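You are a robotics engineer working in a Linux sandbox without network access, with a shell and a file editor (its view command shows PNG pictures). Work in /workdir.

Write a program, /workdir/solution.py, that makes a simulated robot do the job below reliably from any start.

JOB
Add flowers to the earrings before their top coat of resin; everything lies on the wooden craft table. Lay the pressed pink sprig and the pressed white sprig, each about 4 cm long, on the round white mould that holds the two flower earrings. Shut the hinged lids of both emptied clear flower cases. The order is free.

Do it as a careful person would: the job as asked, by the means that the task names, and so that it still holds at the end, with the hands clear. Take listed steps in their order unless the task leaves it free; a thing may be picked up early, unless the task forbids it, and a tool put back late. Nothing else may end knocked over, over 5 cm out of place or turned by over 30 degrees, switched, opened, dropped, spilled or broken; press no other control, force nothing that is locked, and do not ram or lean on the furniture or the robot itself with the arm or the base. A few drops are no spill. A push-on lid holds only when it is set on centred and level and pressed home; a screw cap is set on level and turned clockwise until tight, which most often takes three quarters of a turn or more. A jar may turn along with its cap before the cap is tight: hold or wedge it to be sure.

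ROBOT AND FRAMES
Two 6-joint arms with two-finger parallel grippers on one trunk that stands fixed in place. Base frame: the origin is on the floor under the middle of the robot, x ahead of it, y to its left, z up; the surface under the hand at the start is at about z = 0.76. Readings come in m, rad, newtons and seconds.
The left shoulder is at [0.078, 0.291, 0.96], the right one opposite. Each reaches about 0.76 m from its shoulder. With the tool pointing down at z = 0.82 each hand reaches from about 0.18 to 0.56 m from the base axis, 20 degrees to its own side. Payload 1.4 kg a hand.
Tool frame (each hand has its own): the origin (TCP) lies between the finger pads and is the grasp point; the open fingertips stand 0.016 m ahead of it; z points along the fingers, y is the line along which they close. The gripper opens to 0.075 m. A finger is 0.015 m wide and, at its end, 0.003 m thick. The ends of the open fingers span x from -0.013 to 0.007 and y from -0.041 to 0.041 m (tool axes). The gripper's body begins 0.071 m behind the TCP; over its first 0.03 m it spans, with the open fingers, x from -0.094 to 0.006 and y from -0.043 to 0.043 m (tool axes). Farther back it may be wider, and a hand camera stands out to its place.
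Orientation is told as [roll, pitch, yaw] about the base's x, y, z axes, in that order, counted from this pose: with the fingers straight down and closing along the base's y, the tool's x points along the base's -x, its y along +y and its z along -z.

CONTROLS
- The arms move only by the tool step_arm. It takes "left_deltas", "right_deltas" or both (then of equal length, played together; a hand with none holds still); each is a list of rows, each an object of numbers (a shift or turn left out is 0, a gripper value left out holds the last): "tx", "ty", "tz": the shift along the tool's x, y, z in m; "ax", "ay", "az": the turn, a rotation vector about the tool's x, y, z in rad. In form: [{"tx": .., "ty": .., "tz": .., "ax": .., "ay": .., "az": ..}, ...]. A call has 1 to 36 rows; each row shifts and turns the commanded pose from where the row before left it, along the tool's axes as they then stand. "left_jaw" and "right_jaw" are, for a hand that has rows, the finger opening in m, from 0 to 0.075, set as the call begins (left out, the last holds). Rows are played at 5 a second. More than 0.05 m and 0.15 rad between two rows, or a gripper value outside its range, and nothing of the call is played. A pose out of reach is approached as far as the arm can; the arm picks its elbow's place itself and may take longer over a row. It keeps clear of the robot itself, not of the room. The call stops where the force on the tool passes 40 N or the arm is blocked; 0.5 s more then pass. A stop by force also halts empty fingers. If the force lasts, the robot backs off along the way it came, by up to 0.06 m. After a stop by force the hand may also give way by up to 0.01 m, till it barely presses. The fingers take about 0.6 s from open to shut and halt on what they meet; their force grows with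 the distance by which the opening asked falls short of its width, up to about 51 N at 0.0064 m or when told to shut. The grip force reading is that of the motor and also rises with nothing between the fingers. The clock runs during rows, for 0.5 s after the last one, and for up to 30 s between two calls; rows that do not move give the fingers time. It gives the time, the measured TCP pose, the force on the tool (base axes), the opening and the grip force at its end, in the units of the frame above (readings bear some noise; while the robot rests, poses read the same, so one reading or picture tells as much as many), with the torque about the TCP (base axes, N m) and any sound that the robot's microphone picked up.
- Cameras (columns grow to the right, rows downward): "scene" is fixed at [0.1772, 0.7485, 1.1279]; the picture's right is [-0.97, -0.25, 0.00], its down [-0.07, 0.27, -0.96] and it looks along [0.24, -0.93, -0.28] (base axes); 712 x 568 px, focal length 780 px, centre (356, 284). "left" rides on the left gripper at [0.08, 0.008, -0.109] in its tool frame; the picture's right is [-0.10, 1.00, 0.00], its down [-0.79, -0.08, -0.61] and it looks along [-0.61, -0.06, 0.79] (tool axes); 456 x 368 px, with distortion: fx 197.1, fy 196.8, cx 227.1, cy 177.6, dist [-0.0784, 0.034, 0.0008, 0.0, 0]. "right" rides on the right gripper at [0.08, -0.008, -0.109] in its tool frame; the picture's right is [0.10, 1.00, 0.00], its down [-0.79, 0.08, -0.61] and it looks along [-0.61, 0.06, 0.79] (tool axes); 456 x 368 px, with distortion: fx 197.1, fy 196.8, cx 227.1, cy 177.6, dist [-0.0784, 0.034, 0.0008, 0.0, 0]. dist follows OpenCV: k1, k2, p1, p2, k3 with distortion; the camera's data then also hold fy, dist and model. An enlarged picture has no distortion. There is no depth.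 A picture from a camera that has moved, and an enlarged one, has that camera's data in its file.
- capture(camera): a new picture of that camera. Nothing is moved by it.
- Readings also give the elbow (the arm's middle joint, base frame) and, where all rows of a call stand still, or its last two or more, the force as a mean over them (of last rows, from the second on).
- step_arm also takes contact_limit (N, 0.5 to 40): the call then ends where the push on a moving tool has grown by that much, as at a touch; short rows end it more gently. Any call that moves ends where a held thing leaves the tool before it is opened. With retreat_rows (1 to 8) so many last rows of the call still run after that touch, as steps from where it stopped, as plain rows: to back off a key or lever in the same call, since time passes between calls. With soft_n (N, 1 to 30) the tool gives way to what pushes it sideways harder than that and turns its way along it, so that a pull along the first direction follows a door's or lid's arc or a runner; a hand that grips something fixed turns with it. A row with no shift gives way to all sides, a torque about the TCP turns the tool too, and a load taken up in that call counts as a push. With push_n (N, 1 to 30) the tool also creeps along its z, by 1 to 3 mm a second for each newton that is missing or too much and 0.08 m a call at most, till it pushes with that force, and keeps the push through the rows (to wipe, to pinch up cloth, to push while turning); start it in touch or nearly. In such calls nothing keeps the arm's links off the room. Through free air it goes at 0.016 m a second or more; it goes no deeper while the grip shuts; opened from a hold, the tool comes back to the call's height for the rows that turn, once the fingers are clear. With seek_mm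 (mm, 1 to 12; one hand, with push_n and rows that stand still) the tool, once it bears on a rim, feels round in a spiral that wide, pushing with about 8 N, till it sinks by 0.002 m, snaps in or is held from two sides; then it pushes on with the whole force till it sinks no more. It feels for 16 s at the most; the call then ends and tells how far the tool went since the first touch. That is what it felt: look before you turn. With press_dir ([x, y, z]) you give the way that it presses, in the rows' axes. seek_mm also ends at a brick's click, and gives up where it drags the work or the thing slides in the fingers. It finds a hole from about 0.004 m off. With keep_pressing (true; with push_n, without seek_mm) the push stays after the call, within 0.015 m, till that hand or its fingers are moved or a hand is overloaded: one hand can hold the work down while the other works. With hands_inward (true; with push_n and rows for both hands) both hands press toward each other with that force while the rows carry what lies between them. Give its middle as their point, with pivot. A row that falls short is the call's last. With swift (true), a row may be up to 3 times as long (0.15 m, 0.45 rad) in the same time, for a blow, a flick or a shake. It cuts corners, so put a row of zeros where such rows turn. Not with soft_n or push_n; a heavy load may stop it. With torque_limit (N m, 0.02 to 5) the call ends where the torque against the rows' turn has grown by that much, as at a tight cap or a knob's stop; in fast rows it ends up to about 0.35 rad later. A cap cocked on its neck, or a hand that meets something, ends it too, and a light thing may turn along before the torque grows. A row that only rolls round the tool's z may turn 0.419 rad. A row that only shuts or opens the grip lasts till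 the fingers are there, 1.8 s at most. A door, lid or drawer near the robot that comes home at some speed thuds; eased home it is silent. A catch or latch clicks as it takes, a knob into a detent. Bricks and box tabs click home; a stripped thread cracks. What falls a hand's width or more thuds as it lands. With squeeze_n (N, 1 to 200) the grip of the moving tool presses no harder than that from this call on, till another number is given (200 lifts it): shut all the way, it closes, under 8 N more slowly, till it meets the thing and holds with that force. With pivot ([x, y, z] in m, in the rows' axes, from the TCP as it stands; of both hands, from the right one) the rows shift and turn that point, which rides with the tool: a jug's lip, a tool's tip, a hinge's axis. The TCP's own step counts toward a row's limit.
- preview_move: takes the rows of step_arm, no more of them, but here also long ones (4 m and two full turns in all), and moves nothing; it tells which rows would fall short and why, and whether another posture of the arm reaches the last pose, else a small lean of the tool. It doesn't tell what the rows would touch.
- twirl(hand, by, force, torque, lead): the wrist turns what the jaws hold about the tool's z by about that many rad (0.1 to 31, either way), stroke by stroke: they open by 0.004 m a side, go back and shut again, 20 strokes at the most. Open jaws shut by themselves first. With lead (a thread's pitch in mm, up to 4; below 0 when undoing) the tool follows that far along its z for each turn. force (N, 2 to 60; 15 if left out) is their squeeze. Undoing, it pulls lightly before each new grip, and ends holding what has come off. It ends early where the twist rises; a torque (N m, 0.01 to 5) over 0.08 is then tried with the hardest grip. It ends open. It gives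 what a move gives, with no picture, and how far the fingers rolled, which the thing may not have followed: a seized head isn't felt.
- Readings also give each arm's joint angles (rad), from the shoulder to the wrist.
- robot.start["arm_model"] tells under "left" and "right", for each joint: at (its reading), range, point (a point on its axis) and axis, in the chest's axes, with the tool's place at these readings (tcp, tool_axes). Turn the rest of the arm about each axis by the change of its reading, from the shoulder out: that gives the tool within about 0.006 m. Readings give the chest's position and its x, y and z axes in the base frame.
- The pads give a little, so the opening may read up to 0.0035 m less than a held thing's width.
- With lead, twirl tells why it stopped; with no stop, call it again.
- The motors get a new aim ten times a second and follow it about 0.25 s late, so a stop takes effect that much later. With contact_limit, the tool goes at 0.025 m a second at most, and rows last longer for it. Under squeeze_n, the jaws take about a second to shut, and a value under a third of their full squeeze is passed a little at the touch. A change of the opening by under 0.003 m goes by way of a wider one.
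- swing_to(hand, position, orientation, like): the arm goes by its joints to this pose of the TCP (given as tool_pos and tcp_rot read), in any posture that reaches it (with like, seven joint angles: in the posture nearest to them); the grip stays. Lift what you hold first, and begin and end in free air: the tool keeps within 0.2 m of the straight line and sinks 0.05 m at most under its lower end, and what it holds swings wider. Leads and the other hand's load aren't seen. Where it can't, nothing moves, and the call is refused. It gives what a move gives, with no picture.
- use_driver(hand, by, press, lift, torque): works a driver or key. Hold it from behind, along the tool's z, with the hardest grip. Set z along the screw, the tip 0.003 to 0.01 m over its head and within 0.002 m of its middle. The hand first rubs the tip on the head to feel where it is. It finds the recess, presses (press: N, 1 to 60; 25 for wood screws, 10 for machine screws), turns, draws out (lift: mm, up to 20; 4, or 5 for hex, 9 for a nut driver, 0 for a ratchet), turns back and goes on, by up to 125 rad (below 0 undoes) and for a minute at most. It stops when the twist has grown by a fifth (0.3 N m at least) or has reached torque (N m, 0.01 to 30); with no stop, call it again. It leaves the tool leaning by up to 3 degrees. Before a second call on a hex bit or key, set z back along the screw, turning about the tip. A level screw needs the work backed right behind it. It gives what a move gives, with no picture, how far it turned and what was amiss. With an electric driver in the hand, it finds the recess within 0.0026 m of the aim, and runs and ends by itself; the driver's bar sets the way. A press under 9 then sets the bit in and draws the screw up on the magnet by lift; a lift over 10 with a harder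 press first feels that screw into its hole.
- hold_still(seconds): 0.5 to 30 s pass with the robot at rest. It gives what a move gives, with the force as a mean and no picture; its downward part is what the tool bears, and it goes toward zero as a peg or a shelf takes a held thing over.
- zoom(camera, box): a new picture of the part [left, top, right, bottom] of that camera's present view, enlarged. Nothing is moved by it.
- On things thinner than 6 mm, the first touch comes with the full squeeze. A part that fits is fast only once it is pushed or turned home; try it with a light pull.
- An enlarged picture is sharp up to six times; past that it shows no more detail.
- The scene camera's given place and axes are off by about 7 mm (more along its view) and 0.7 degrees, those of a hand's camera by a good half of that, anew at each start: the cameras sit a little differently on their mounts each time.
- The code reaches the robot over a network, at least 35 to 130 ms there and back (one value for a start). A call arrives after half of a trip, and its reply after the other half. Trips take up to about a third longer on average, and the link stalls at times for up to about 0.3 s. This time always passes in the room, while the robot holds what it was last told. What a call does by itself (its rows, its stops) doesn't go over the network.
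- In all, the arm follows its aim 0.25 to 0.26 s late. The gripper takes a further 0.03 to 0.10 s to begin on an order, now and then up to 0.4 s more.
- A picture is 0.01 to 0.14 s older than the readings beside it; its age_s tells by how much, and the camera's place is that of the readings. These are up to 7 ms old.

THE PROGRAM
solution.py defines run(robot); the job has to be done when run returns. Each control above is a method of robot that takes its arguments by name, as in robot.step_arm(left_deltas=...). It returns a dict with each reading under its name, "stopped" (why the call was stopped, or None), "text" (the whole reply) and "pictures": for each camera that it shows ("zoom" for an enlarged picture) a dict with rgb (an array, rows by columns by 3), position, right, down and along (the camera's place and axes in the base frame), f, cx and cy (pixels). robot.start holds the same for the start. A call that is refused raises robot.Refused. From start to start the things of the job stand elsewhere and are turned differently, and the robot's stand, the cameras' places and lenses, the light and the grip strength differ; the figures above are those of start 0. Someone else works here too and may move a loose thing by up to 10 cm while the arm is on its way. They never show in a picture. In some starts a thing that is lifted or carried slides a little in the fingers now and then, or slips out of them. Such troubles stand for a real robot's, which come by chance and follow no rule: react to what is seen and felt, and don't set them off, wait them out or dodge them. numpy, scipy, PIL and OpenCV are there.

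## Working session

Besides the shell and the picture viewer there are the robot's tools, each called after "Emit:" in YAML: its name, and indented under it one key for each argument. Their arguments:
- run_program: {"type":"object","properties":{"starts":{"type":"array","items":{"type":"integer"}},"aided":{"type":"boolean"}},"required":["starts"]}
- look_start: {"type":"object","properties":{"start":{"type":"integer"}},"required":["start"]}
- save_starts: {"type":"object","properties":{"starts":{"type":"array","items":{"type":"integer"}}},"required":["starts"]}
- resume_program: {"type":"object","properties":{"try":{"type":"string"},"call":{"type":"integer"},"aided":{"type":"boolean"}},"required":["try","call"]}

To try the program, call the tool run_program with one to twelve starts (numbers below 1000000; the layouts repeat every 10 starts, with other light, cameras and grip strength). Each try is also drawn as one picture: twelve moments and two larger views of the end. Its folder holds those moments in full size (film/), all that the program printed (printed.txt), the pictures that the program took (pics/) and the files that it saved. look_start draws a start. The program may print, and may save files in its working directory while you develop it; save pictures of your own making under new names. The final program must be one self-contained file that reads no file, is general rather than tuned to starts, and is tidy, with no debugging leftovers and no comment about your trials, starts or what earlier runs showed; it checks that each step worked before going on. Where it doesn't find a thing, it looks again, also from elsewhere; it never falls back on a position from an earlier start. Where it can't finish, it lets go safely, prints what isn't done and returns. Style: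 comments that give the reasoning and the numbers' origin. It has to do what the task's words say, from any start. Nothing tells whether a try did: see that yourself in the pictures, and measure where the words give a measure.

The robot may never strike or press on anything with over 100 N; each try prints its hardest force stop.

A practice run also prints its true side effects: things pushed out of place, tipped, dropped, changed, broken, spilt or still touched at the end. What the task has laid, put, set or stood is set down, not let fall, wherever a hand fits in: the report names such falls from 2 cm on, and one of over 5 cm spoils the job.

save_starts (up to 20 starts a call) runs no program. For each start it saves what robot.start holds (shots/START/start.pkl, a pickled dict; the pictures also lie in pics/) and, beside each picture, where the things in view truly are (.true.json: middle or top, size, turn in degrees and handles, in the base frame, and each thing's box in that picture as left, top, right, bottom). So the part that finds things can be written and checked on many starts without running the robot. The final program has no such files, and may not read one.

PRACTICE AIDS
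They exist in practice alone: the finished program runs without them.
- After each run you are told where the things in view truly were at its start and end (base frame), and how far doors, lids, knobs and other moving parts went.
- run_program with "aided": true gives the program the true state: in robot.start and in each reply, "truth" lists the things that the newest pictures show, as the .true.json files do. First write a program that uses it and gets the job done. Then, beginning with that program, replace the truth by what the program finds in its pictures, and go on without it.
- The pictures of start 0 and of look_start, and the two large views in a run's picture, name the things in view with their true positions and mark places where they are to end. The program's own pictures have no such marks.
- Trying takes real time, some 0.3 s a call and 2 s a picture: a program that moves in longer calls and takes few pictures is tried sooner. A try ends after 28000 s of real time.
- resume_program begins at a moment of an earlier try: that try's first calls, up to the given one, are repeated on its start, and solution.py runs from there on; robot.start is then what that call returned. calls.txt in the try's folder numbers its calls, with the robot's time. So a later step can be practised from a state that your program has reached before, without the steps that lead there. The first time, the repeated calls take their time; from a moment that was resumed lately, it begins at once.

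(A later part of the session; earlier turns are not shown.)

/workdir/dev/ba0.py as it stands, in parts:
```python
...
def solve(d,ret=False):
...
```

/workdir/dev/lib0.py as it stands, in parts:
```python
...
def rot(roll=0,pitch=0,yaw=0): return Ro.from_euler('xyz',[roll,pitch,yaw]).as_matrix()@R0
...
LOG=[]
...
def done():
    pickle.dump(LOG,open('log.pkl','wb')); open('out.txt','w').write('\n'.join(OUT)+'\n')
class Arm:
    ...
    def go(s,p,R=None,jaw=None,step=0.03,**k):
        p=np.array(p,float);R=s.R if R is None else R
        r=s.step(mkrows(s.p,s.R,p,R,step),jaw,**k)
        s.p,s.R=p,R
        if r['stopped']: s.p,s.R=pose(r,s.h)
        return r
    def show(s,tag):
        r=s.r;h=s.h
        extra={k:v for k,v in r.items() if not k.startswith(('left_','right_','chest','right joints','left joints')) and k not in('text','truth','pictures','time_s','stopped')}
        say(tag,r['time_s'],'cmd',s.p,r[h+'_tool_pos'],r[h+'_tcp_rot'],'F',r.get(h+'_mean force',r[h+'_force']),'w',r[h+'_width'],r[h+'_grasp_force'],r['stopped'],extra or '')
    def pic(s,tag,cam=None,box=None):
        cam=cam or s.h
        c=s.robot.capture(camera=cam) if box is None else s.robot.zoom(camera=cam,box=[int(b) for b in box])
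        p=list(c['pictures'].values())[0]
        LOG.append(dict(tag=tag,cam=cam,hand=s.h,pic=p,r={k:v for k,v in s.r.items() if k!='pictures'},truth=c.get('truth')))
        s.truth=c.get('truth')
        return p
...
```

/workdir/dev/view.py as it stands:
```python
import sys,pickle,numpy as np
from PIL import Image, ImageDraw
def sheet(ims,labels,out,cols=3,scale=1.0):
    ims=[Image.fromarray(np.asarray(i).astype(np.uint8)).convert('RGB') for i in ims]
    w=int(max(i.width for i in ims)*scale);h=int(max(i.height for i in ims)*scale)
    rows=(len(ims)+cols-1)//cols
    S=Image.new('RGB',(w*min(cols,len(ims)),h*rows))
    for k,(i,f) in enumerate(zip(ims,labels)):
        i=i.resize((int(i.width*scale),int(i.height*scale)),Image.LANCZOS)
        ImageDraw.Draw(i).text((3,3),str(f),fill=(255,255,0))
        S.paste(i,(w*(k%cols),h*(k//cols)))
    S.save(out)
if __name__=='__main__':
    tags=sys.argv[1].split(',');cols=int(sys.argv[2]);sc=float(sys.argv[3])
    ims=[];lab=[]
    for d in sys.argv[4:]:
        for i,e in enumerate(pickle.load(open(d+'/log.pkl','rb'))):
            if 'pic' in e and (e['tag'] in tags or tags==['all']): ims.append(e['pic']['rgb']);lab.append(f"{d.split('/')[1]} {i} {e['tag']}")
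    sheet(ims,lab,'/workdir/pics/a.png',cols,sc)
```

```bash
cd /workdir; cat > dev/t3.py <<'E'
import sys,os;sys.path.insert(0,'dev')
from ba0 import *
def fk(m,q):
    R=np.eye(3);t=np.array([0,0,0.96])
    for a,p,q0,qi in zip(m['axis'],m['point'],m['at'],q):
        a=np.array(a);p=np.array(p)
        Ri=Ro.from_rotvec(a*(qi-q0)).as_matrix()
        t=t+R@(p-Ri@p);R=R@Ri
    return t+R@np.array(m['tcp']),R@np.array(m['tool_axes']).T
for d in sys.argv[1:]:
    if not os.path.exists(d+'/ba.pkl'): pickle.dump(solve(d,True),open(d+'/ba.pkl','wb'))
    L,V,Q,cnt=pickle.load(open(d+'/ba.pkl','rb'))
    m=pickle.load(open(d+'/log.pkl','rb'))[0]['r']['arm_model']['right']
    print('model vs read',np.abs([fk(m,e['r']['right_joint angles'])[0]-e['r']['right_tool_pos'] for e in L]).max(0))
    def res(x,sag):
        o=[]
        for e,v,(C,Rc) in zip(L,V,Q):
            q=np.array(e['r']['right_joint angles']);p0,R0_=fk(m,q)
            dq=x[:7].copy()
            if sag:
                rad=np.hypot(p0[0]-0.06,p0[1]+0.3);fore=np.cos(q[1]+q[3]-np.pi/2)
                dq[1]+=x[15]*(rad-0.3);dq[3]+=x[16]*(rad-0.3)
            p1,R1=fk(m,q+dq)
            c=R0_.T@(v.C-p0)+x[7:10];r=Ro.from_rotvec(x[10:13]).as_matrix()@R0_.T@v.R
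            o.append(np.r_[(p1+R1@c+[x[13],x[14],0]-C)*1000,np.degrees(Ro.from_matrix(R1@r@Rc.T).as_rotvec())*5])
        return np.r_[np.ravel(o),x[:7]/0.1,x[7:10]/0.008,x[10:13]/0.014,x[13:15]/0.1,x[15:]/0.3]
    for sag in (0,1):
        s=least_squares(res,np.zeros(17),args=(sag,),x_scale=0.01,loss='soft_l1')
        r=s.fun[:6*len(L)].reshape(-1,6)/[1,1,1,5,5,5]
        print(d,'dq',np.degrees(s.x[:7]).round(2),'mount',(s.x[7:10]*1000).round(1),np.degrees(s.x[10:13]).round(2),s.x[13:].round(3));print(' rms',r.std(0),'max',np.abs(r).max(0))
E
time python3 dev/t3.py runs/003_start10 runs/003_start3 runs/003_start0
```

```text
runs/003_start10 rms px 0.2686602932929306
model vs read [0.0007 0.0004 0.0005]
runs/003_start10 dq [-2.35  0.09  0.   -0.16 -2.67  0.4  -0.09] mount [ 1.   0.3 -3.8] [-0.08 -0.28 -0.01] [-0.008  0.009  0.     0.   ]
 rms [0.8289 0.9617 0.8269 0.3083 0.109  0.1396] max [2.1432 2.2676 2.2168 0.7805 0.3668 0.2356]
runs/003_start10 dq [-2.36  0.08  0.   -0.41 -2.41  0.4  -0.11] mount [ 1.1  0.3 -2.9] [-0.08 -0.27 -0.01] [-0.008  0.009  0.052 -0.065]
 rms [0.4001 0.9024 0.8379 0.3126 0.1242 0.1396] max [0.7853 2.3566 1.8635 0.8193 0.3512 0.2354]
runs/003_start3 rms px 0.28615825026811936
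model vs read [0.0005 0.0006 0.0005]
runs/003_start3 dq [-2.26 -0.58 -0.    1.04  1.96 -0.2   0.67] mount [-3.6 -1.8  1.5] [ 0.08 -0.21  0.07] [0.004 0.011 0.    0.   ]
 rms [2.166  1.533  1.2641 0.1517 0.107  0.1258] max [8.333  4.5907 2.6328 0.3996 0.2507 0.2546]
runs/003_start3 dq [-2.36 -0.68  0.    1.6   1.53 -0.18  0.57] mount [-3.7 -1.6  0. ] [ 0.06 -0.26  0.07] [ 0.005  0.012 -0.08   0.135]
 rms [1.225  1.1475 1.2267 0.1426 0.1864 0.1251] max [4.0264 2.6988 2.477  0.3294 0.4613 0.2535]
runs/003_start0 rms px 0.3455219562573395
model vs read [0.0006 0.0004 0.0004]
runs/003_start0 dq [-1.56 -0.19  0.    0.37 -2.85  0.61  0.36] mount [ 1.5 -2.4 -5.3] [-0.2   0.29  0.06] [-0.005  0.007  0.     0.   ]
 rms [1.047  1.1014 0.6695 0.2999 0.0955 0.1393] max [3.3304 2.9515 1.3901 0.7103 0.3711 0.2616]
runs/003_start0 dq [-1.61 -0.28 -0.    0.66 -3.04  0.61  0.31] mount [ 1.4 -2.4 -5.9] [-0.21  0.25  0.06] [-0.004  0.008 -0.035  0.064]
 rms [0.726  0.9325 0.6675 0.2923 0.1304 0.1395] max [1.4313 1.9731 1.38   0.62   0.4035 0.2618]
real	1m12.559s
user	1m48.454s
sys	0m0.639s
```

```bash
cd /workdir; cat > dev/e2.py <<'E'
def run(robot):
    a=Arm(robot,'right');b=Arm(robot,'left')
    LOG.append(dict(tag='start',r=robot.start))
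    b.go([0.30,0.26,0.96],rot())
    for i,(p,e) in enumerate([([0.29,-0.34,0.96],(0,0,0)),([0.29,-0.12,0.96],(0,0,0)),([0.44,-0.10,0.96],(0,0,0)),([0.46,-0.32,0.96],(0,0,0)),([0.34,-0.22,0.86],(0,0,1.3)),([0.34,-0.28,0.86],(0,0,-1.3))]):
        a.go(p,rot(*e));a.show('go');a.pic('ba')
        if i==0: a.pic('tips',box=[140,100,316,220])
    a.go([0.29,-0.34,0.96],rot())
    for i,(p,e) in enumerate([([0.29,0.20,0.96],(0,0,0)),([0.29,0.05,0.96],(0,0,0)),([0.33,0.10,0.88],(0,0,-1.3)),([0.33,0.16,0.88],(0,0,1.0)),([0.45,0.08,0.96],(0,0,0)),([0.45,0.22,0.96],(0,0,0))]):
        b.go(p,rot(*e));b.show('go');b.pic('ba')
        if i==2: b.pic('tips',box=[140,100,316,220])
        if i>=4: b.pic('case',box=[128,35,328,195])
    T={t['name']:t for t in robot.start['truth']}
    c=T['pink flower case']['centre']
    b.go([c[0],c[1],0.89],rot());b.pic('casenear',box=[148,55,308,185])
    done()
E
cat dev/lib0.py dev/e2.py > solution.py
```

```text
(no output)
```

Emit:
run_program:
  starts: [0,1,2,3,4,5,7,9]
  aided: true

```text
start 0: the program ran to its end; ended at 38 s after 32 calls; force stops 0; side effects: none; picture: runs/004_start0/film.png
truly, at the start (base frame, m): pressed sprig middle [0.289, -0.282, 0.761], turned -4.0 degrees; round silicone mould middle [0.5, -0.3, 0.765], turned -90.0 degrees; pressed sprig middle [0.441, -0.214, 0.761], turned 122.0 degrees; pink flower case lid middle [0.49, 0.105, 0.803], turned to 110.0 degrees (shut 0.0, open 125.0); white flower case lid middle [0.485, 0.205, 0.803], turned to 110.0 degrees (shut 0.0, open 125.0); tweezers middle [0.47, -0.078, 0.764], turned 7.0 degrees; tweezer leaf middle [0.461, -0.074, 0.764], turned to -0.0 degrees (shut 0.0, open 5.0); flower dish middle [0.455, -0.005, 0.767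], turned -90.0 degrees; white flower case middle [0.445, 0.205, 0.767], turned -90.0 degrees; pink flower case middle [0.45, 0.105, 0.767], turned -90.0 degrees; agate palette middle [0.507, -0.219, 0.763], turned -90.0 degrees; flower earring middle [0.505, -0.282, 0.769], turned -90.0 degrees; teardrop mould middle [0.48, 0.31, 0.764], turned -90.0 degrees; flower earring middle [0.502, -0.318, 0.769], turned -90.0 degrees; nozzle collar middle [0.565, -0.301, 0.779], turned 48.0 degrees; silicone spatula middle [0.581, 0.317, 0.764], turned -20.0 degrees
truly, at the end (base frame, m): pressed sprig middle [0.289, -0.282, 0.761], turned -4.0 degrees; round silicone mould middle [0.5, -0.3, 0.765], turned -90.0 degrees; pressed sprig middle [0.441, -0.214, 0.761], turned 122.0 degrees; pink flower case lid middle [0.49, 0.105, 0.803], turned to 110.0 degrees (shut 0.0, open 125.0); white flower case lid middle [0.485, 0.205, 0.803], turned to 110.0 degrees (shut 0.0, open 125.0); pink flower case middle [0.45, 0.105, 0.767], turned -90.0 degrees; white flower case middle [0.445, 0.205, 0.767], turned -90.0 degrees; flower dish middle [0.455, -0.005, 0.767], turned -90.0 degrees; tweezer leaf middle [0.461, -0.074, 0.764], turned to -0.0 degrees (shut 0.0, open 5.0); tweezers middle [0.47, -0.078, 0.764], turned 7.0 degrees; teardrop mould middle [0.48, 0.31, 0.764], turned -90.0 degrees; sixty second key middle [0.698, 0.109, 0.847], slid to -0.0 (shut 0.0, open 0.002); thirty second key middle [0.698, 0.132, 0.847], slid to -0.0 (shut 0.0, open 0.002); two minute key middle [0.698, 0.086, 0.847], slid to -0.0 (shut 0.0, open 0.002); silicone spatula middle [0.581, 0.317, 0.764], turned -20.0 degrees; stop key middle [0.698, 0.051, 0.847], slid to -0.0 (shut 0.0, open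 0.002)
truly, parts that move: pink flower case lid turns from 0 (shut) to 125 (open) degrees: 110 at the start, 110 to 110 on the way, 110 at the end; white flower case lid turns from 0 (shut) to 125 (open) degrees: 110 at the start, 110 to 110 on the way, 110 at the end; tweezer leaf turns from 0 (shut) to 5 (open) degrees: -0 at the start, -0 to -0 on the way, -0 at the end; two minute key slides from 0 (shut) to 2 (open) mm: -0 at the start, -0 to -0 on the way, -0 at the end; sixty second key slides from 0 (shut) to 2 (open) mm: -0 at the start, -0 to -0 on the way, -0 at the end; stop key slides from 0 (shut) to 2 (open) mm: -0 at the start, -0 to -0 on the way, -0 at the end; thirty second key slides from 0 (shut) to 2 (open) mm: -0 at the start, -0 to -0 on the way, -0 at the end

start 1: the program ran to its end; ended at 36 s after 32 calls; force stops 0; side effects: none; picture: runs/004_start1/film.png
truly, at the start (base frame, m): pressed sprig middle [0.222, -0.086, 0.761], turned -98.0 degrees; round silicone mould middle [0.5, -0.25, 0.765], turned -90.0 degrees; pressed sprig middle [0.383, -0.168, 0.761], turned 21.0 degrees; pink flower case lid middle [0.49, 0.155, 0.803], turned to 110.0 degrees (shut 0.0, open 125.0); white flower case lid middle [0.485, 0.255, 0.803], turned to 110.0 degrees (shut 0.0, open 125.0); tweezers middle [0.47, -0.028, 0.764], turned 7.0 degrees; tweezer leaf middle [0.461, -0.024, 0.764], turned to -0.0 degrees (shut 0.0, open 5.0); flower dish middle [0.455, 0.045, 0.767], turned -90.0 degrees; agate palette middle [0.507, -0.169, 0.763], turned -90.0 degrees; white flower case middle [0.445, 0.255, 0.767], turned -90.0 degrees; flower earring middle [0.505, -0.232, 0.769], turned -90.0 degrees; pink flower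 case middle [0.45, 0.155, 0.767], turned -90.0 degrees; flower earring middle [0.502, -0.268, 0.769], turned -90.0 degrees; teardrop mould middle [0.48, 0.36, 0.764], turned -90.0 degrees; nozzle collar middle [0.565, -0.251, 0.779], turned 48.0 degrees; silicone spatula middle [0.581, 0.367, 0.764], turned -20.0 degrees
truly, at the end (base frame, m): pressed sprig middle [0.222, -0.086, 0.761], turned -98.0 degrees; round silicone mould middle [0.5, -0.25, 0.765], turned -90.0 degrees; pressed sprig middle [0.383, -0.168, 0.761], turned 21.0 degrees; pink flower case lid middle [0.49, 0.155, 0.803], turned to 110.0 degrees (shut 0.0, open 125.0); white flower case lid middle [0.485, 0.255, 0.803], turned to 110.0 degrees (shut 0.0, open 125.0); pink flower case middle [0.45, 0.155, 0.767], turned -90.0 degrees; white flower case middle [0.445, 0.255, 0.767], turned -90.0 degrees; dried floret middle [0.456, 0.061, 0.764], turned -90.0 degrees; flower dish middle [0.455, 0.045, 0.767], turned -90.0 degrees; tweezer leaf middle [0.461, -0.024, 0.764], turned to -0.0 degrees (shut 0.0, open 5.0); tweezers middle [0.47, -0.028, 0.764], turned 7.0 degrees; teardrop mould middle [0.48, 0.36, 0.764], turned -90.0 degrees; pointed cap middle [0.47, -0.415, 0.784], turned -90.0 degrees; sixty second key middle [0.698, 0.159, 0.847], slid to -0.0 (shut 0.0, open 0.002); thirty second key middle [0.698, 0.182, 0.847], slid to -0.0 (shut 0.0, open 0.002); two minute key middle [0.698, 0.136, 0.847], slid to -0.0 (shut 0.0, open 0.002)
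truly, parts that move: pink flower case lid turns from 0 (shut) to 125 (open) degrees: 110 at the start, 110 to 110 on the way, 110 at the end; white flower case lid turns from 0 (shut) to 125 (open) degrees: 110 at the start, 110 to 110 on the way, 110 at the end; tweezer leaf turns from 0 (shut) to 5 (open) degrees: -0 at the start, -0 to -0 on the way, -0 at the end; thirty second key slides from 0 (shut) to 2 (open) mm: -0 at the start, -0 to -0 on the way, -0 at the end; sixty second key slides from 0 (shut) to 2 (open) mm: -0 at the start, -0 to -0 on the way, -0 at the end; lamp drawer slides from 0 (shut) to 125 (open) mm: 0 at the start, 0 to 0 on the way, 0 at the end; two minute key slides from 0 (shut) to 2 (open) mm: -0 at the start, -0 to -0 on the way, -0 at the end

start 2: the program ran to its end; ended at 37 s after 32 calls; force stops 0; side effects: none; picture: runs/004_start2/film.png
truly, at the start (base frame, m): pressed sprig middle [0.317, -0.283, 0.761], turned -140.0 degrees; round silicone mould middle [0.5, -0.3, 0.765], turned -90.0 degrees; pressed sprig middle [0.361, -0.273, 0.761], turned 5.0 degrees; pink flower case lid middle [0.49, 0.105, 0.803], turned to 110.0 degrees (shut 0.0, open 125.0); white flower case lid middle [0.485, 0.205, 0.803], turned to 110.0 degrees (shut 0.0, open 125.0); white flower case middle [0.445, 0.205, 0.767], turned -90.0 degrees; pink flower case middle [0.45, 0.105, 0.767], turned -90.0 degrees; tweezers middle [0.47, -0.078, 0.764], turned 7.0 degrees; tweezer leaf middle [0.461, -0.074, 0.764], turned to -0.0 degrees (shut 0.0, open 5.0); agate palette middle [0.507, -0.219, 0.763], turned -90.0 degrees; flower earring middle [0.505, -0.282, 0.769], turned -90.0 degrees; teardrop mould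 middle [0.48, 0.31, 0.764], turned -90.0 degrees; flower dish middle [0.455, -0.005, 0.767], turned -90.0 degrees; flower earring middle [0.502, -0.318, 0.769], turned -90.0 degrees; nozzle collar middle [0.565, -0.301, 0.779], turned 48.0 degrees; silicone spatula middle [0.581, 0.317, 0.764], turned -20.0 degrees
truly, at the end (base frame, m): pressed sprig middle [0.317, -0.283, 0.761], turned -140.0 degrees; round silicone mould middle [0.5, -0.3, 0.765], turned -90.0 degrees; pressed sprig middle [0.361, -0.273, 0.761], turned 5.0 degrees; pink flower case lid middle [0.49, 0.105, 0.803], turned to 110.0 degrees (shut 0.0, open 125.0); white flower case lid middle [0.485, 0.205, 0.803], turned to 110.0 degrees (shut 0.0, open 125.0); pink flower case middle [0.45, 0.105, 0.767], turned -90.0 degrees; white flower case middle [0.445, 0.205, 0.767], turned -90.0 degrees; flower dish middle [0.455, -0.005, 0.767], turned -90.0 degrees; tweezer leaf middle [0.461, -0.074, 0.764], turned to -0.0 degrees (shut 0.0, open 5.0); tweezers middle [0.47, -0.078, 0.764], turned 7.0 degrees; teardrop mould middle [0.48, 0.31, 0.764], turned -90.0 degrees; sixty second key middle [0.698, 0.109, 0.847], slid to -0.0 (shut 0.0, open 0.002); thirty second key middle [0.698, 0.132, 0.847], slid to -0.0 (shut 0.0, open 0.002); two minute key middle [0.698, 0.086, 0.847], slid to -0.0 (shut 0.0, open 0.002); stop key middle [0.698, 0.051, 0.847], slid to -0.0 (shut 0.0, open 0.002); silicone spatula middle [0.581, 0.317, 0.764], turned -20.0 degrees
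truly, parts that move: pink flower case lid turns from 0 (shut) to 125 (open) degrees: 110 at the start, 110 to 110 on the way, 110 at the end; white flower case lid turns from 0 (shut) to 125 (open) degrees: 110 at the start, 110 to 110 on the way, 110 at the end; tweezer leaf turns from 0 (shut) to 5 (open) degrees: -0 at the start, -0 to -0 on the way, -0 at the end; two minute key slides from 0 (shut) to 2 (open) mm: -0 at the start, -0 to -0 on the way, -0 at the end; sixty second key slides from 0 (shut) to 2 (open) mm: -0 at the start, -0 to -0 on the way, -0 at the end; stop key slides from 0 (shut) to 2 (open) mm: -0 at the start, -0 to -0 on the way, -0 at the end; thirty second key slides from 0 (shut) to 2 (open) mm: -0 at the start, -0 to -0 on the way, -0 at the end; lamp drawer slides from 0 (shut) to 125 (open) mm: 0 at the start, 0 to 0 on the way, 0 at the end

start 3: the program ran to its end; ended at 37 s after 32 calls; force stops 0; side effects: none; picture: runs/004_start3/film.png
truly, at the start (base frame, m): pressed sprig middle [0.384, -0.294, 0.761], turned 103.0 degrees; round silicone mould middle [0.5, -0.35, 0.765], turned -90.0 degrees; pressed sprig middle [0.271, -0.189, 0.761], turned 137.0 degrees; pink flower case lid middle [0.49, 0.055, 0.803], turned to 110.0 degrees (shut 0.0, open 125.0); white flower case lid middle [0.485, 0.155, 0.803], turned to 110.0 degrees (shut 0.0, open 125.0); pink flower case middle [0.45, 0.055, 0.767], turned -90.0 degrees; white flower case middle [0.445, 0.155, 0.767], turned -90.0 degrees; flower dish middle [0.455, -0.055, 0.767], turned -90.0 degrees; tweezer leaf middle [0.461, -0.124, 0.764], turned to -0.0 degrees (shut 0.0, open 5.0); tweezers middle [0.47, -0.128, 0.764], turned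 7.0 degrees; teardrop mould middle [0.48, 0.26, 0.764], turned -90.0 degrees; agate palette middle [0.507, -0.269, 0.763], turned -90.0 degrees; flower earring middle [0.505, -0.332, 0.769], turned -90.0 degrees; silicone spatula middle [0.581, 0.267, 0.764], turned -20.0 degrees; flower earring middle [0.502, -0.368, 0.769], turned -90.0 degrees; thirty second key middle [0.698, 0.082, 0.847], slid to -0.0 (shut 0.0, open 0.002)
truly, at the end (base frame, m): pressed sprig middle [0.384, -0.294, 0.761], turned 103.0 degrees; round silicone mould middle [0.5, -0.35, 0.765], turned -90.0 degrees; pressed sprig middle [0.271, -0.189, 0.761], turned 137.0 degrees; pink flower case lid middle [0.49, 0.055, 0.803], turned to 110.0 degrees (shut 0.0, open 125.0); white flower case lid middle [0.485, 0.155, 0.803], turned to 110.0 degrees (shut 0.0, open 125.0); pink flower case middle [0.45, 0.055, 0.767], turned -90.0 degrees; white flower case middle [0.445, 0.155, 0.767], turned -90.0 degrees; dried floret middle [0.456, -0.039, 0.764], turned -90.0 degrees; flower dish middle [0.455, -0.055, 0.767], turned -90.0 degrees; tweezer leaf middle [0.461, -0.124, 0.764], turned to -0.0 degrees (shut 0.0, open 5.0); tweezers middle [0.47, -0.128, 0.764], turned 7.0 degrees; teardrop mould middle [0.48, 0.26, 0.764], turned -90.0 degrees; sixty second key middle [0.698, 0.059, 0.847], slid to -0.0 (shut 0.0, open 0.002); thirty second key middle [0.698, 0.082, 0.847], slid to -0.0 (shut 0.0, open 0.002); two minute key middle [0.698, 0.036, 0.847], slid to -0.0 (shut 0.0, open 0.002); stop key middle [0.698, 0.001, 0.847], slid to -0.0 (shut 0.0, open 0.002)
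truly, parts that move: pink flower case lid turns from 0 (shut) to 125 (open) degrees: 110 at the start, 110 to 110 on the way, 110 at the end; white flower case lid turns from 0 (shut) to 125 (open) degrees: 110 at the start, 110 to 110 on the way, 110 at the end; tweezer leaf turns from 0 (shut) to 5 (open) degrees: -0 at the start, -0 to -0 on the way, -0 at the end; thirty second key slides from 0 (shut) to 2 (open) mm: -0 at the start, -0 to -0 on the way, -0 at the end; stop key slides from 0 (shut) to 2 (open) mm: -0 at the start, -0 to -0 on the way, -0 at the end; two minute key slides from 0 (shut) to 2 (open) mm: -0 at the start, -0 to -0 on the way, -0 at the end; sixty second key slides from 0 (shut) to 2 (open) mm: -0 at the start, -0 to -0 on the way, -0 at the end

start 4: the program ran to its end; ended at 37 s after 32 calls; force stops 0; side effects: none; picture: runs/004_start4/film.png
truly, at the start (base frame, m): pressed sprig middle [0.43, -0.211, 0.761], turned -176.0 degrees; round silicone mould middle [0.5, -0.3, 0.765], turned -90.0 degrees; pressed sprig middle [0.224, -0.187, 0.761], turned -177.0 degrees; pink flower case lid middle [0.49, 0.105, 0.803], turned to 110.0 degrees (shut 0.0, open 125.0); white flower case lid middle [0.485, 0.205, 0.803], turned to 110.0 degrees (shut 0.0, open 125.0); pointed cap middle [0.47, -0.465, 0.784], turned -90.0 degrees; finished ring middle [0.465, -0.557, 0.765], turned -70.0 degrees; trinket dish middle [0.465, -0.575, 0.767], turned -90.0 degrees; finished ring middle [0.465, -0.592, 0.765], turned -10.0 degrees; torch button middle [0.422, -0.685, 0.773], slid to -0.0 (shut 0.0, open 0.002); curing torch middle [0.47, -0.685, 0.773], turned 0.0 degrees; mixing cup middle [0.57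, -0.535, 0.78], turned -90.0 degrees; white flower case middle [0.445, 0.205, 0.767], turned -90.0 degrees; flower earring middle [0.502, -0.318, 0.769], turned -90.0 degrees; pink flower case middle [0.45, 0.105, 0.767], turned -90.0 degrees; mixing cup middle [0.6, -0.59, 0.78], turned -90.0 degrees
truly, at the end (base frame, m): round silicone mould middle [0.5, -0.3, 0.765], turned -90.0 degrees; pressed sprig middle [0.224, -0.187, 0.761], turned -177.0 degrees; pink flower case lid middle [0.49, 0.105, 0.803], turned to 110.0 degrees (shut 0.0, open 125.0); white flower case lid middle [0.485, 0.205, 0.803], turned to 110.0 degrees (shut 0.0, open 125.0); pink flower case middle [0.45, 0.105, 0.767], turned -90.0 degrees; white flower case middle [0.445, 0.205, 0.767], turned -90.0 degrees; flower dish middle [0.455, -0.005, 0.767], turned -90.0 degrees; teardrop mould middle [0.48, 0.31, 0.764], turned -90.0 degrees; tweezer leaf middle [0.461, -0.074, 0.764], turned to -0.0 degrees (shut 0.0, open 5.0); tweezers middle [0.47, -0.078, 0.764], turned 7.0 degrees; silicone spatula middle [0.581, 0.317, 0.764], turned -20.0 degrees; thirty second key middle [0.698, 0.132, 0.847], slid to -0.0 (shut 0.0, open 0.002); sixty second key middle [0.698, 0.109, 0.847], slid to -0.0 (shut 0.0, open 0.002); two minute key middle [0.698, 0.086, 0.847], slid to -0.0 (shut 0.0, open 0.002); stop key middle [0.698, 0.051, 0.847], slid to -0.0 (shut 0.0, open 0.002); lamp drawer middle [0.704, 0.12, 0.777], slid to 0.0 (shut 0.0, open 0.125)
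truly, parts that move: pink flower case lid turns from 0 (shut) to 125 (open) degrees: 110 at the start, 110 to 110 on the way, 110 at the end; white flower case lid turns from 0 (shut) to 125 (open) degrees: 110 at the start, 110 to 110 on the way, 110 at the end; torch button slides from 0 (shut) to 2 (open) mm: -0 at the start, -0 to -0 on the way, -0 at the end; tweezer leaf turns from 0 (shut) to 5 (open) degrees: -0 at the start, -0 to -0 on the way, -0 at the end; thirty second key slides from 0 (shut) to 2 (open) mm: -0 at the start, -0 to -0 on the way, -0 at the end; two minute key slides from 0 (shut) to 2 (open) mm: -0 at the start, -0 to -0 on the way, -0 at the end; sixty second key slides from 0 (shut) to 2 (open) mm: -0 at the start, -0 to -0 on the way, -0 at the end; stop key slides from 0 (shut) to 2 (open) mm: -0 at the start, -0 to -0 on the way, -0 at the end

start 5: the program ran to its end; ended at 37 s after 32 calls; force stops 0; side effects: none; picture: runs/004_start5/film.png
truly, at the start (base frame, m): pressed sprig middle [0.415, -0.008, 0.761], turned -43.0 degrees; round silicone mould middle [0.55, -0.25, 0.765], turned -90.0 degrees; pressed sprig middle [0.468, -0.242, 0.761], turned -81.0 degrees; pink flower case lid middle [0.54, 0.155, 0.803], turned to 110.0 degrees (shut 0.0, open 125.0); white flower case lid middle [0.535, 0.255, 0.803], turned to 110.0 degrees (shut 0.0, open 125.0); tweezers middle [0.52, -0.028, 0.764], turned 7.0 degrees; tweezer leaf middle [0.511, -0.024, 0.764], turned to -0.0 degrees (shut 0.0, open 5.0); flower dish middle [0.505, 0.045, 0.767], turned -90.0 degrees; pink flower case middle [0.5, 0.155, 0.767], turned -90.0 degrees; agate palette middle [0.557, -0.169, 0.763], turned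 -90.0 degrees; white flower case middle [0.495, 0.255, 0.767], turned -90.0 degrees; flower earring middle [0.555, -0.232, 0.769], turned -90.0 degrees; flower earring middle [0.552, -0.268, 0.769], turned -90.0 degrees; nozzle collar middle [0.615, -0.251, 0.779], turned 48.0 degrees; teardrop mould middle [0.53, 0.36, 0.764], turned -90.0 degrees; pointed cap middle [0.52, -0.415, 0.784], turned -90.0 degrees
truly, at the end (base frame, m): pressed sprig middle [0.415, -0.008, 0.761], turned -43.0 degrees; round silicone mould middle [0.55, -0.25, 0.765], turned -90.0 degrees; pressed sprig middle [0.468, -0.242, 0.761], turned -81.0 degrees; pink flower case lid middle [0.54, 0.155, 0.803], turned to 110.0 degrees (shut 0.0, open 125.0); white flower case lid middle [0.535, 0.255, 0.803], turned to 110.0 degrees (shut 0.0, open 125.0); pink flower case middle [0.5, 0.155, 0.767], turned -90.0 degrees; white flower case middle [0.495, 0.255, 0.767], turned -90.0 degrees; flower dish middle [0.505, 0.045, 0.767], turned -90.0 degrees; teardrop mould middle [0.53, 0.36, 0.764], turned -90.0 degrees; tweezer leaf middle [0.511, -0.024, 0.764], turned to -0.0 degrees (shut 0.0, open 5.0); tweezers middle [0.52, -0.028, 0.764], turned 7.0 degrees; silicone spatula middle [0.631, 0.367, 0.764], turned -20.0 degrees; thirty second key middle [0.748, 0.182, 0.847], slid to -0.0 (shut 0.0, open 0.002); sixty second key middle [0.748, 0.159, 0.847], slid to -0.0 (shut 0.0, open 0.002); two minute key middle [0.748, 0.136, 0.847], slid to -0.0 (shut 0.0, open 0.002); stop key middle [0.748, 0.101, 0.847], slid to -0.0 (shut 0.0, open 0.002)
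truly, parts that move: pink flower case lid turns from 0 (shut) to 125 (open) degrees: 110 at the start, 110 to 110 on the way, 110 at the end; white flower case lid turns from 0 (shut) to 125 (open) degrees: 110 at the start, 110 to 110 on the way, 110 at the end; tweezer leaf turns from 0 (shut) to 5 (open) degrees: -0 at the start, -0 to -0 on the way, -0 at the end; stop key slides from 0 (shut) to 2 (open) mm: -0 at the start, -0 to -0 on the way, -0 at the end; two minute key slides from 0 (shut) to 2 (open) mm: -0 at the start, -0 to -0 on the way, -0 at the end; sixty second key slides from 0 (shut) to 2 (open) mm: -0 at the start, -0 to -0 on the way, -0 at the end; thirty second key slides from 0 (shut) to 2 (open) mm: -0 at the start, -0 to -0 on the way, -0 at the end

start 7: the program ran to its end; ended at 36 s after 32 calls; force stops 0; side effects: none; picture: runs/004_start7/film.png
truly, at the start (base frame, m): pressed sprig middle [0.426, -0.19, 0.761], turned -159.0 degrees; round silicone mould middle [0.5, -0.3, 0.765], turned -90.0 degrees; pressed sprig middle [0.288, -0.402, 0.761], turned -85.0 degrees; pink flower case lid middle [0.49, 0.105, 0.803], turned to 110.0 degrees (shut 0.0, open 125.0); white flower case lid middle [0.485, 0.205, 0.803], turned to 110.0 degrees (shut 0.0, open 125.0); pink flower case middle [0.45, 0.105, 0.767], turned -90.0 degrees; white flower case middle [0.445, 0.205, 0.767], turned -90.0 degrees; flower dish middle [0.455, -0.005, 0.767], turned -90.0 degrees; pointed cap middle [0.47, -0.465, 0.784], turned -90.0 degrees; tweezer leaf middle [0.461, -0.074, 0.764], turned to -0.0 degrees (shut 0.0, open 5.0); tweezers middle [0.47, -0.078, 0.764], turned 7.0 degrees; finished ring middle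 [0.465, -0.557, 0.765], turned -70.0 degrees; teardrop mould middle [0.48, 0.31, 0.764], turned -90.0 degrees; trinket dish middle [0.465, -0.575, 0.767], turned -90.0 degrees; finished ring middle [0.465, -0.592, 0.765], turned -10.0 degrees; flower earring middle [0.502, -0.318, 0.769], turned -90.0 degrees
truly, at the end (base frame, m): pressed sprig middle [0.426, -0.19, 0.761], turned -159.0 degrees; round silicone mould middle [0.5, -0.3, 0.765], turned -90.0 degrees; pressed sprig middle [0.288, -0.402, 0.761], turned -85.0 degrees; pink flower case lid middle [0.49, 0.105, 0.803], turned to 110.0 degrees (shut 0.0, open 125.0); white flower case lid middle [0.485, 0.205, 0.803], turned to 110.0 degrees (shut 0.0, open 125.0); pink flower case middle [0.45, 0.105, 0.767], turned -90.0 degrees; white flower case middle [0.445, 0.205, 0.767], turned -90.0 degrees; flower dish middle [0.455, -0.005, 0.767], turned -90.0 degrees; tweezer leaf middle [0.461, -0.074, 0.764], turned to -0.0 degrees (shut 0.0, open 5.0); teardrop mould middle [0.48, 0.31, 0.764], turned -90.0 degrees; tweezers middle [0.47, -0.078, 0.764], turned 7.0 degrees; sixty second key middle [0.698, 0.109, 0.847], slid to -0.0 (shut 0.0, open 0.002); thirty second key middle [0.698, 0.132, 0.847], slid to -0.0 (shut 0.0, open 0.002); two minute key middle [0.698, 0.086, 0.847], slid to -0.0 (shut 0.0, open 0.002); silicone spatula middle [0.581, 0.317, 0.764], turned -20.0 degrees; stop key middle [0.698, 0.051, 0.847], slid to -0.0 (shut 0.0, open 0.002)
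truly, parts that move: pink flower case lid turns from 0 (shut) to 125 (open) degrees: 110 at the start, 110 to 110 on the way, 110 at the end; white flower case lid turns from 0 (shut) to 125 (open) degrees: 110 at the start, 110 to 110 on the way, 110 at the end; tweezer leaf turns from 0 (shut) to 5 (open) degrees: -0 at the start, -0 to -0 on the way, -0 at the end; torch button slides from 0 (shut) to 2 (open) mm: -0 at the start, -0 to -0 on the way, -0 at the end; two minute key slides from 0 (shut) to 2 (open) mm: -0 at the start, -0 to -0 on the way, -0 at the end; sixty second key slides from 0 (shut) to 2 (open) mm: -0 at the start, -0 to -0 on the way, -0 at the end; thirty second key slides from 0 (shut) to 2 (open) mm: -0 at the start, -0 to -0 on the way, -0 at the end; stop key slides from 0 (shut) to 2 (open) mm: -0 at the start, -0 to -0 on the way, -0 at the end

start 9: the program ran to its end; ended at 37 s after 32 calls; force stops 0; side effects: none; picture: runs/004_start9/film.png
truly, at the start (base frame, m): pressed sprig middle [0.401, -0.273, 0.761], turned 150.0 degrees; round silicone mould middle [0.55, -0.25, 0.765], turned -90.0 degrees; pressed sprig middle [0.254, -0.178, 0.761], turned -1.0 degrees; pink flower case lid middle [0.54, 0.155, 0.803], turned to 110.0 degrees (shut 0.0, open 125.0); white flower case lid middle [0.535, 0.255, 0.803], turned to 110.0 degrees (shut 0.0, open 125.0); white flower case middle [0.495, 0.255, 0.767], turned -90.0 degrees; pink flower case middle [0.5, 0.155, 0.767], turned -90.0 degrees; tweezers middle [0.52, -0.028, 0.764], turned 7.0 degrees; tweezer leaf middle [0.511, -0.024, 0.764], turned to -0.0 degrees (shut 0.0, open 5.0); flower dish middle [0.505, 0.045, 0.767], turned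 -90.0 degrees; teardrop mould middle [0.53, 0.36, 0.764], turned -90.0 degrees; agate palette middle [0.557, -0.169, 0.763], turned -90.0 degrees; flower earring middle [0.555, -0.232, 0.769], turned -90.0 degrees; flower earring middle [0.552, -0.268, 0.769], turned -90.0 degrees; silicone spatula middle [0.631, 0.367, 0.764], turned -20.0 degrees; nozzle collar middle [0.615, -0.251, 0.779], turned 48.0 degrees
truly, at the end (base frame, m): pressed sprig middle [0.401, -0.273, 0.761], turned 150.0 degrees; round silicone mould middle [0.55, -0.25, 0.765], turned -90.0 degrees; pressed sprig middle [0.254, -0.178, 0.761], turned -1.0 degrees; pink flower case lid middle [0.54, 0.155, 0.803], turned to 110.0 degrees (shut 0.0, open 125.0); white flower case lid middle [0.535, 0.255, 0.803], turned to 110.0 degrees (shut 0.0, open 125.0); pink flower case middle [0.5, 0.155, 0.767], turned -90.0 degrees; white flower case middle [0.495, 0.255, 0.767], turned -90.0 degrees; flower dish middle [0.505, 0.045, 0.767], turned -90.0 degrees; teardrop mould middle [0.53, 0.36, 0.764], turned -90.0 degrees; tweezer leaf middle [0.511, -0.024, 0.764], turned to -0.0 degrees (shut 0.0, open 5.0); tweezers middle [0.52, -0.028, 0.764], turned 7.0 degrees; silicone spatula middle [0.631, 0.367, 0.764], turned -20.0 degrees; thirty second key middle [0.748, 0.182, 0.847], slid to -0.0 (shut 0.0, open 0.002); sixty second key middle [0.748, 0.159, 0.847], slid to -0.0 (shut 0.0, open 0.002); two minute key middle [0.748, 0.136, 0.847], slid to -0.0 (shut 0.0, open 0.002); stop key middle [0.748, 0.101, 0.847], slid to -0.0 (shut 0.0, open 0.002)
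truly, parts that move: pink flower case lid turns from 0 (shut) to 125 (open) degrees: 110 at the start, 110 to 110 on the way, 110 at the end; white flower case lid turns from 0 (shut) to 125 (open) degrees: 110 at the start, 110 to 110 on the way, 110 at the end; tweezer leaf turns from 0 (shut) to 5 (open) degrees: -0 at the start, -0 to -0 on the way, -0 at the end; stop key slides from 0 (shut) to 2 (open) mm: -0 at the start, -0 to -0 on the way, -0 at the end; two minute key slides from 0 (shut) to 2 (open) mm: -0 at the start, -0 to -0 on the way, -0 at the end; sixty second key slides from 0 (shut) to 2 (open) mm: -0 at the start, -0 to -0 on the way, -0 at the end; thirty second key slides from 0 (shut) to 2 (open) mm: -0 at the start, -0 to -0 on the way, -0 at the end
```

```bash
cd /workdir; grep -h "reach" runs/004_*/out.txt | cut -c1-300 | head -3; python3 dev/view.py case,casenear 4 0.9 runs/004_start{0,3,4,9}
```

```text
go 8.1 cmd [ 0.44 -0.1   0.96] [0.422, -0.1005, 0.9625] [0.009, -0.005, -0.004] F [-6.0, -1.8, -1.6] w 0.0748 0.0 None {'right hand out of reach, approached as far as the arm can': 'row 6 (row 6: joint 4 at its end (1 is at the shoulder); short by 0.016 m and 0.0 rad)'}
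go 34.3 cmd [0.45 0.08 0.96] [0.4332, 0.0922, 0.951] [-0.007, -0.007, 0.14] F [-10.5, 5.0, -4.1] w 0.0751 0.1 None {'left hand out of reach, approached as far as the arm can': 'row 8 (row 8: joint 4 at its end (1 is at the shoulder); short by 0.005 m and 0.017 rad)'}
go 7.3 cmd [ 0.44 -0.1   0.96] [0.4222, -0.1019, 0.9636] [0.01, -0.016, -0.007] F [-6.9, -2.1, -2.9] w 0.0752 0.1 None {'right hand out of reach, approached as far as the arm can': 'row 6 (row 6: joint 4 at its end (1 is at the shoulder); short by 0.019 m and 0.0 rad)'}
```

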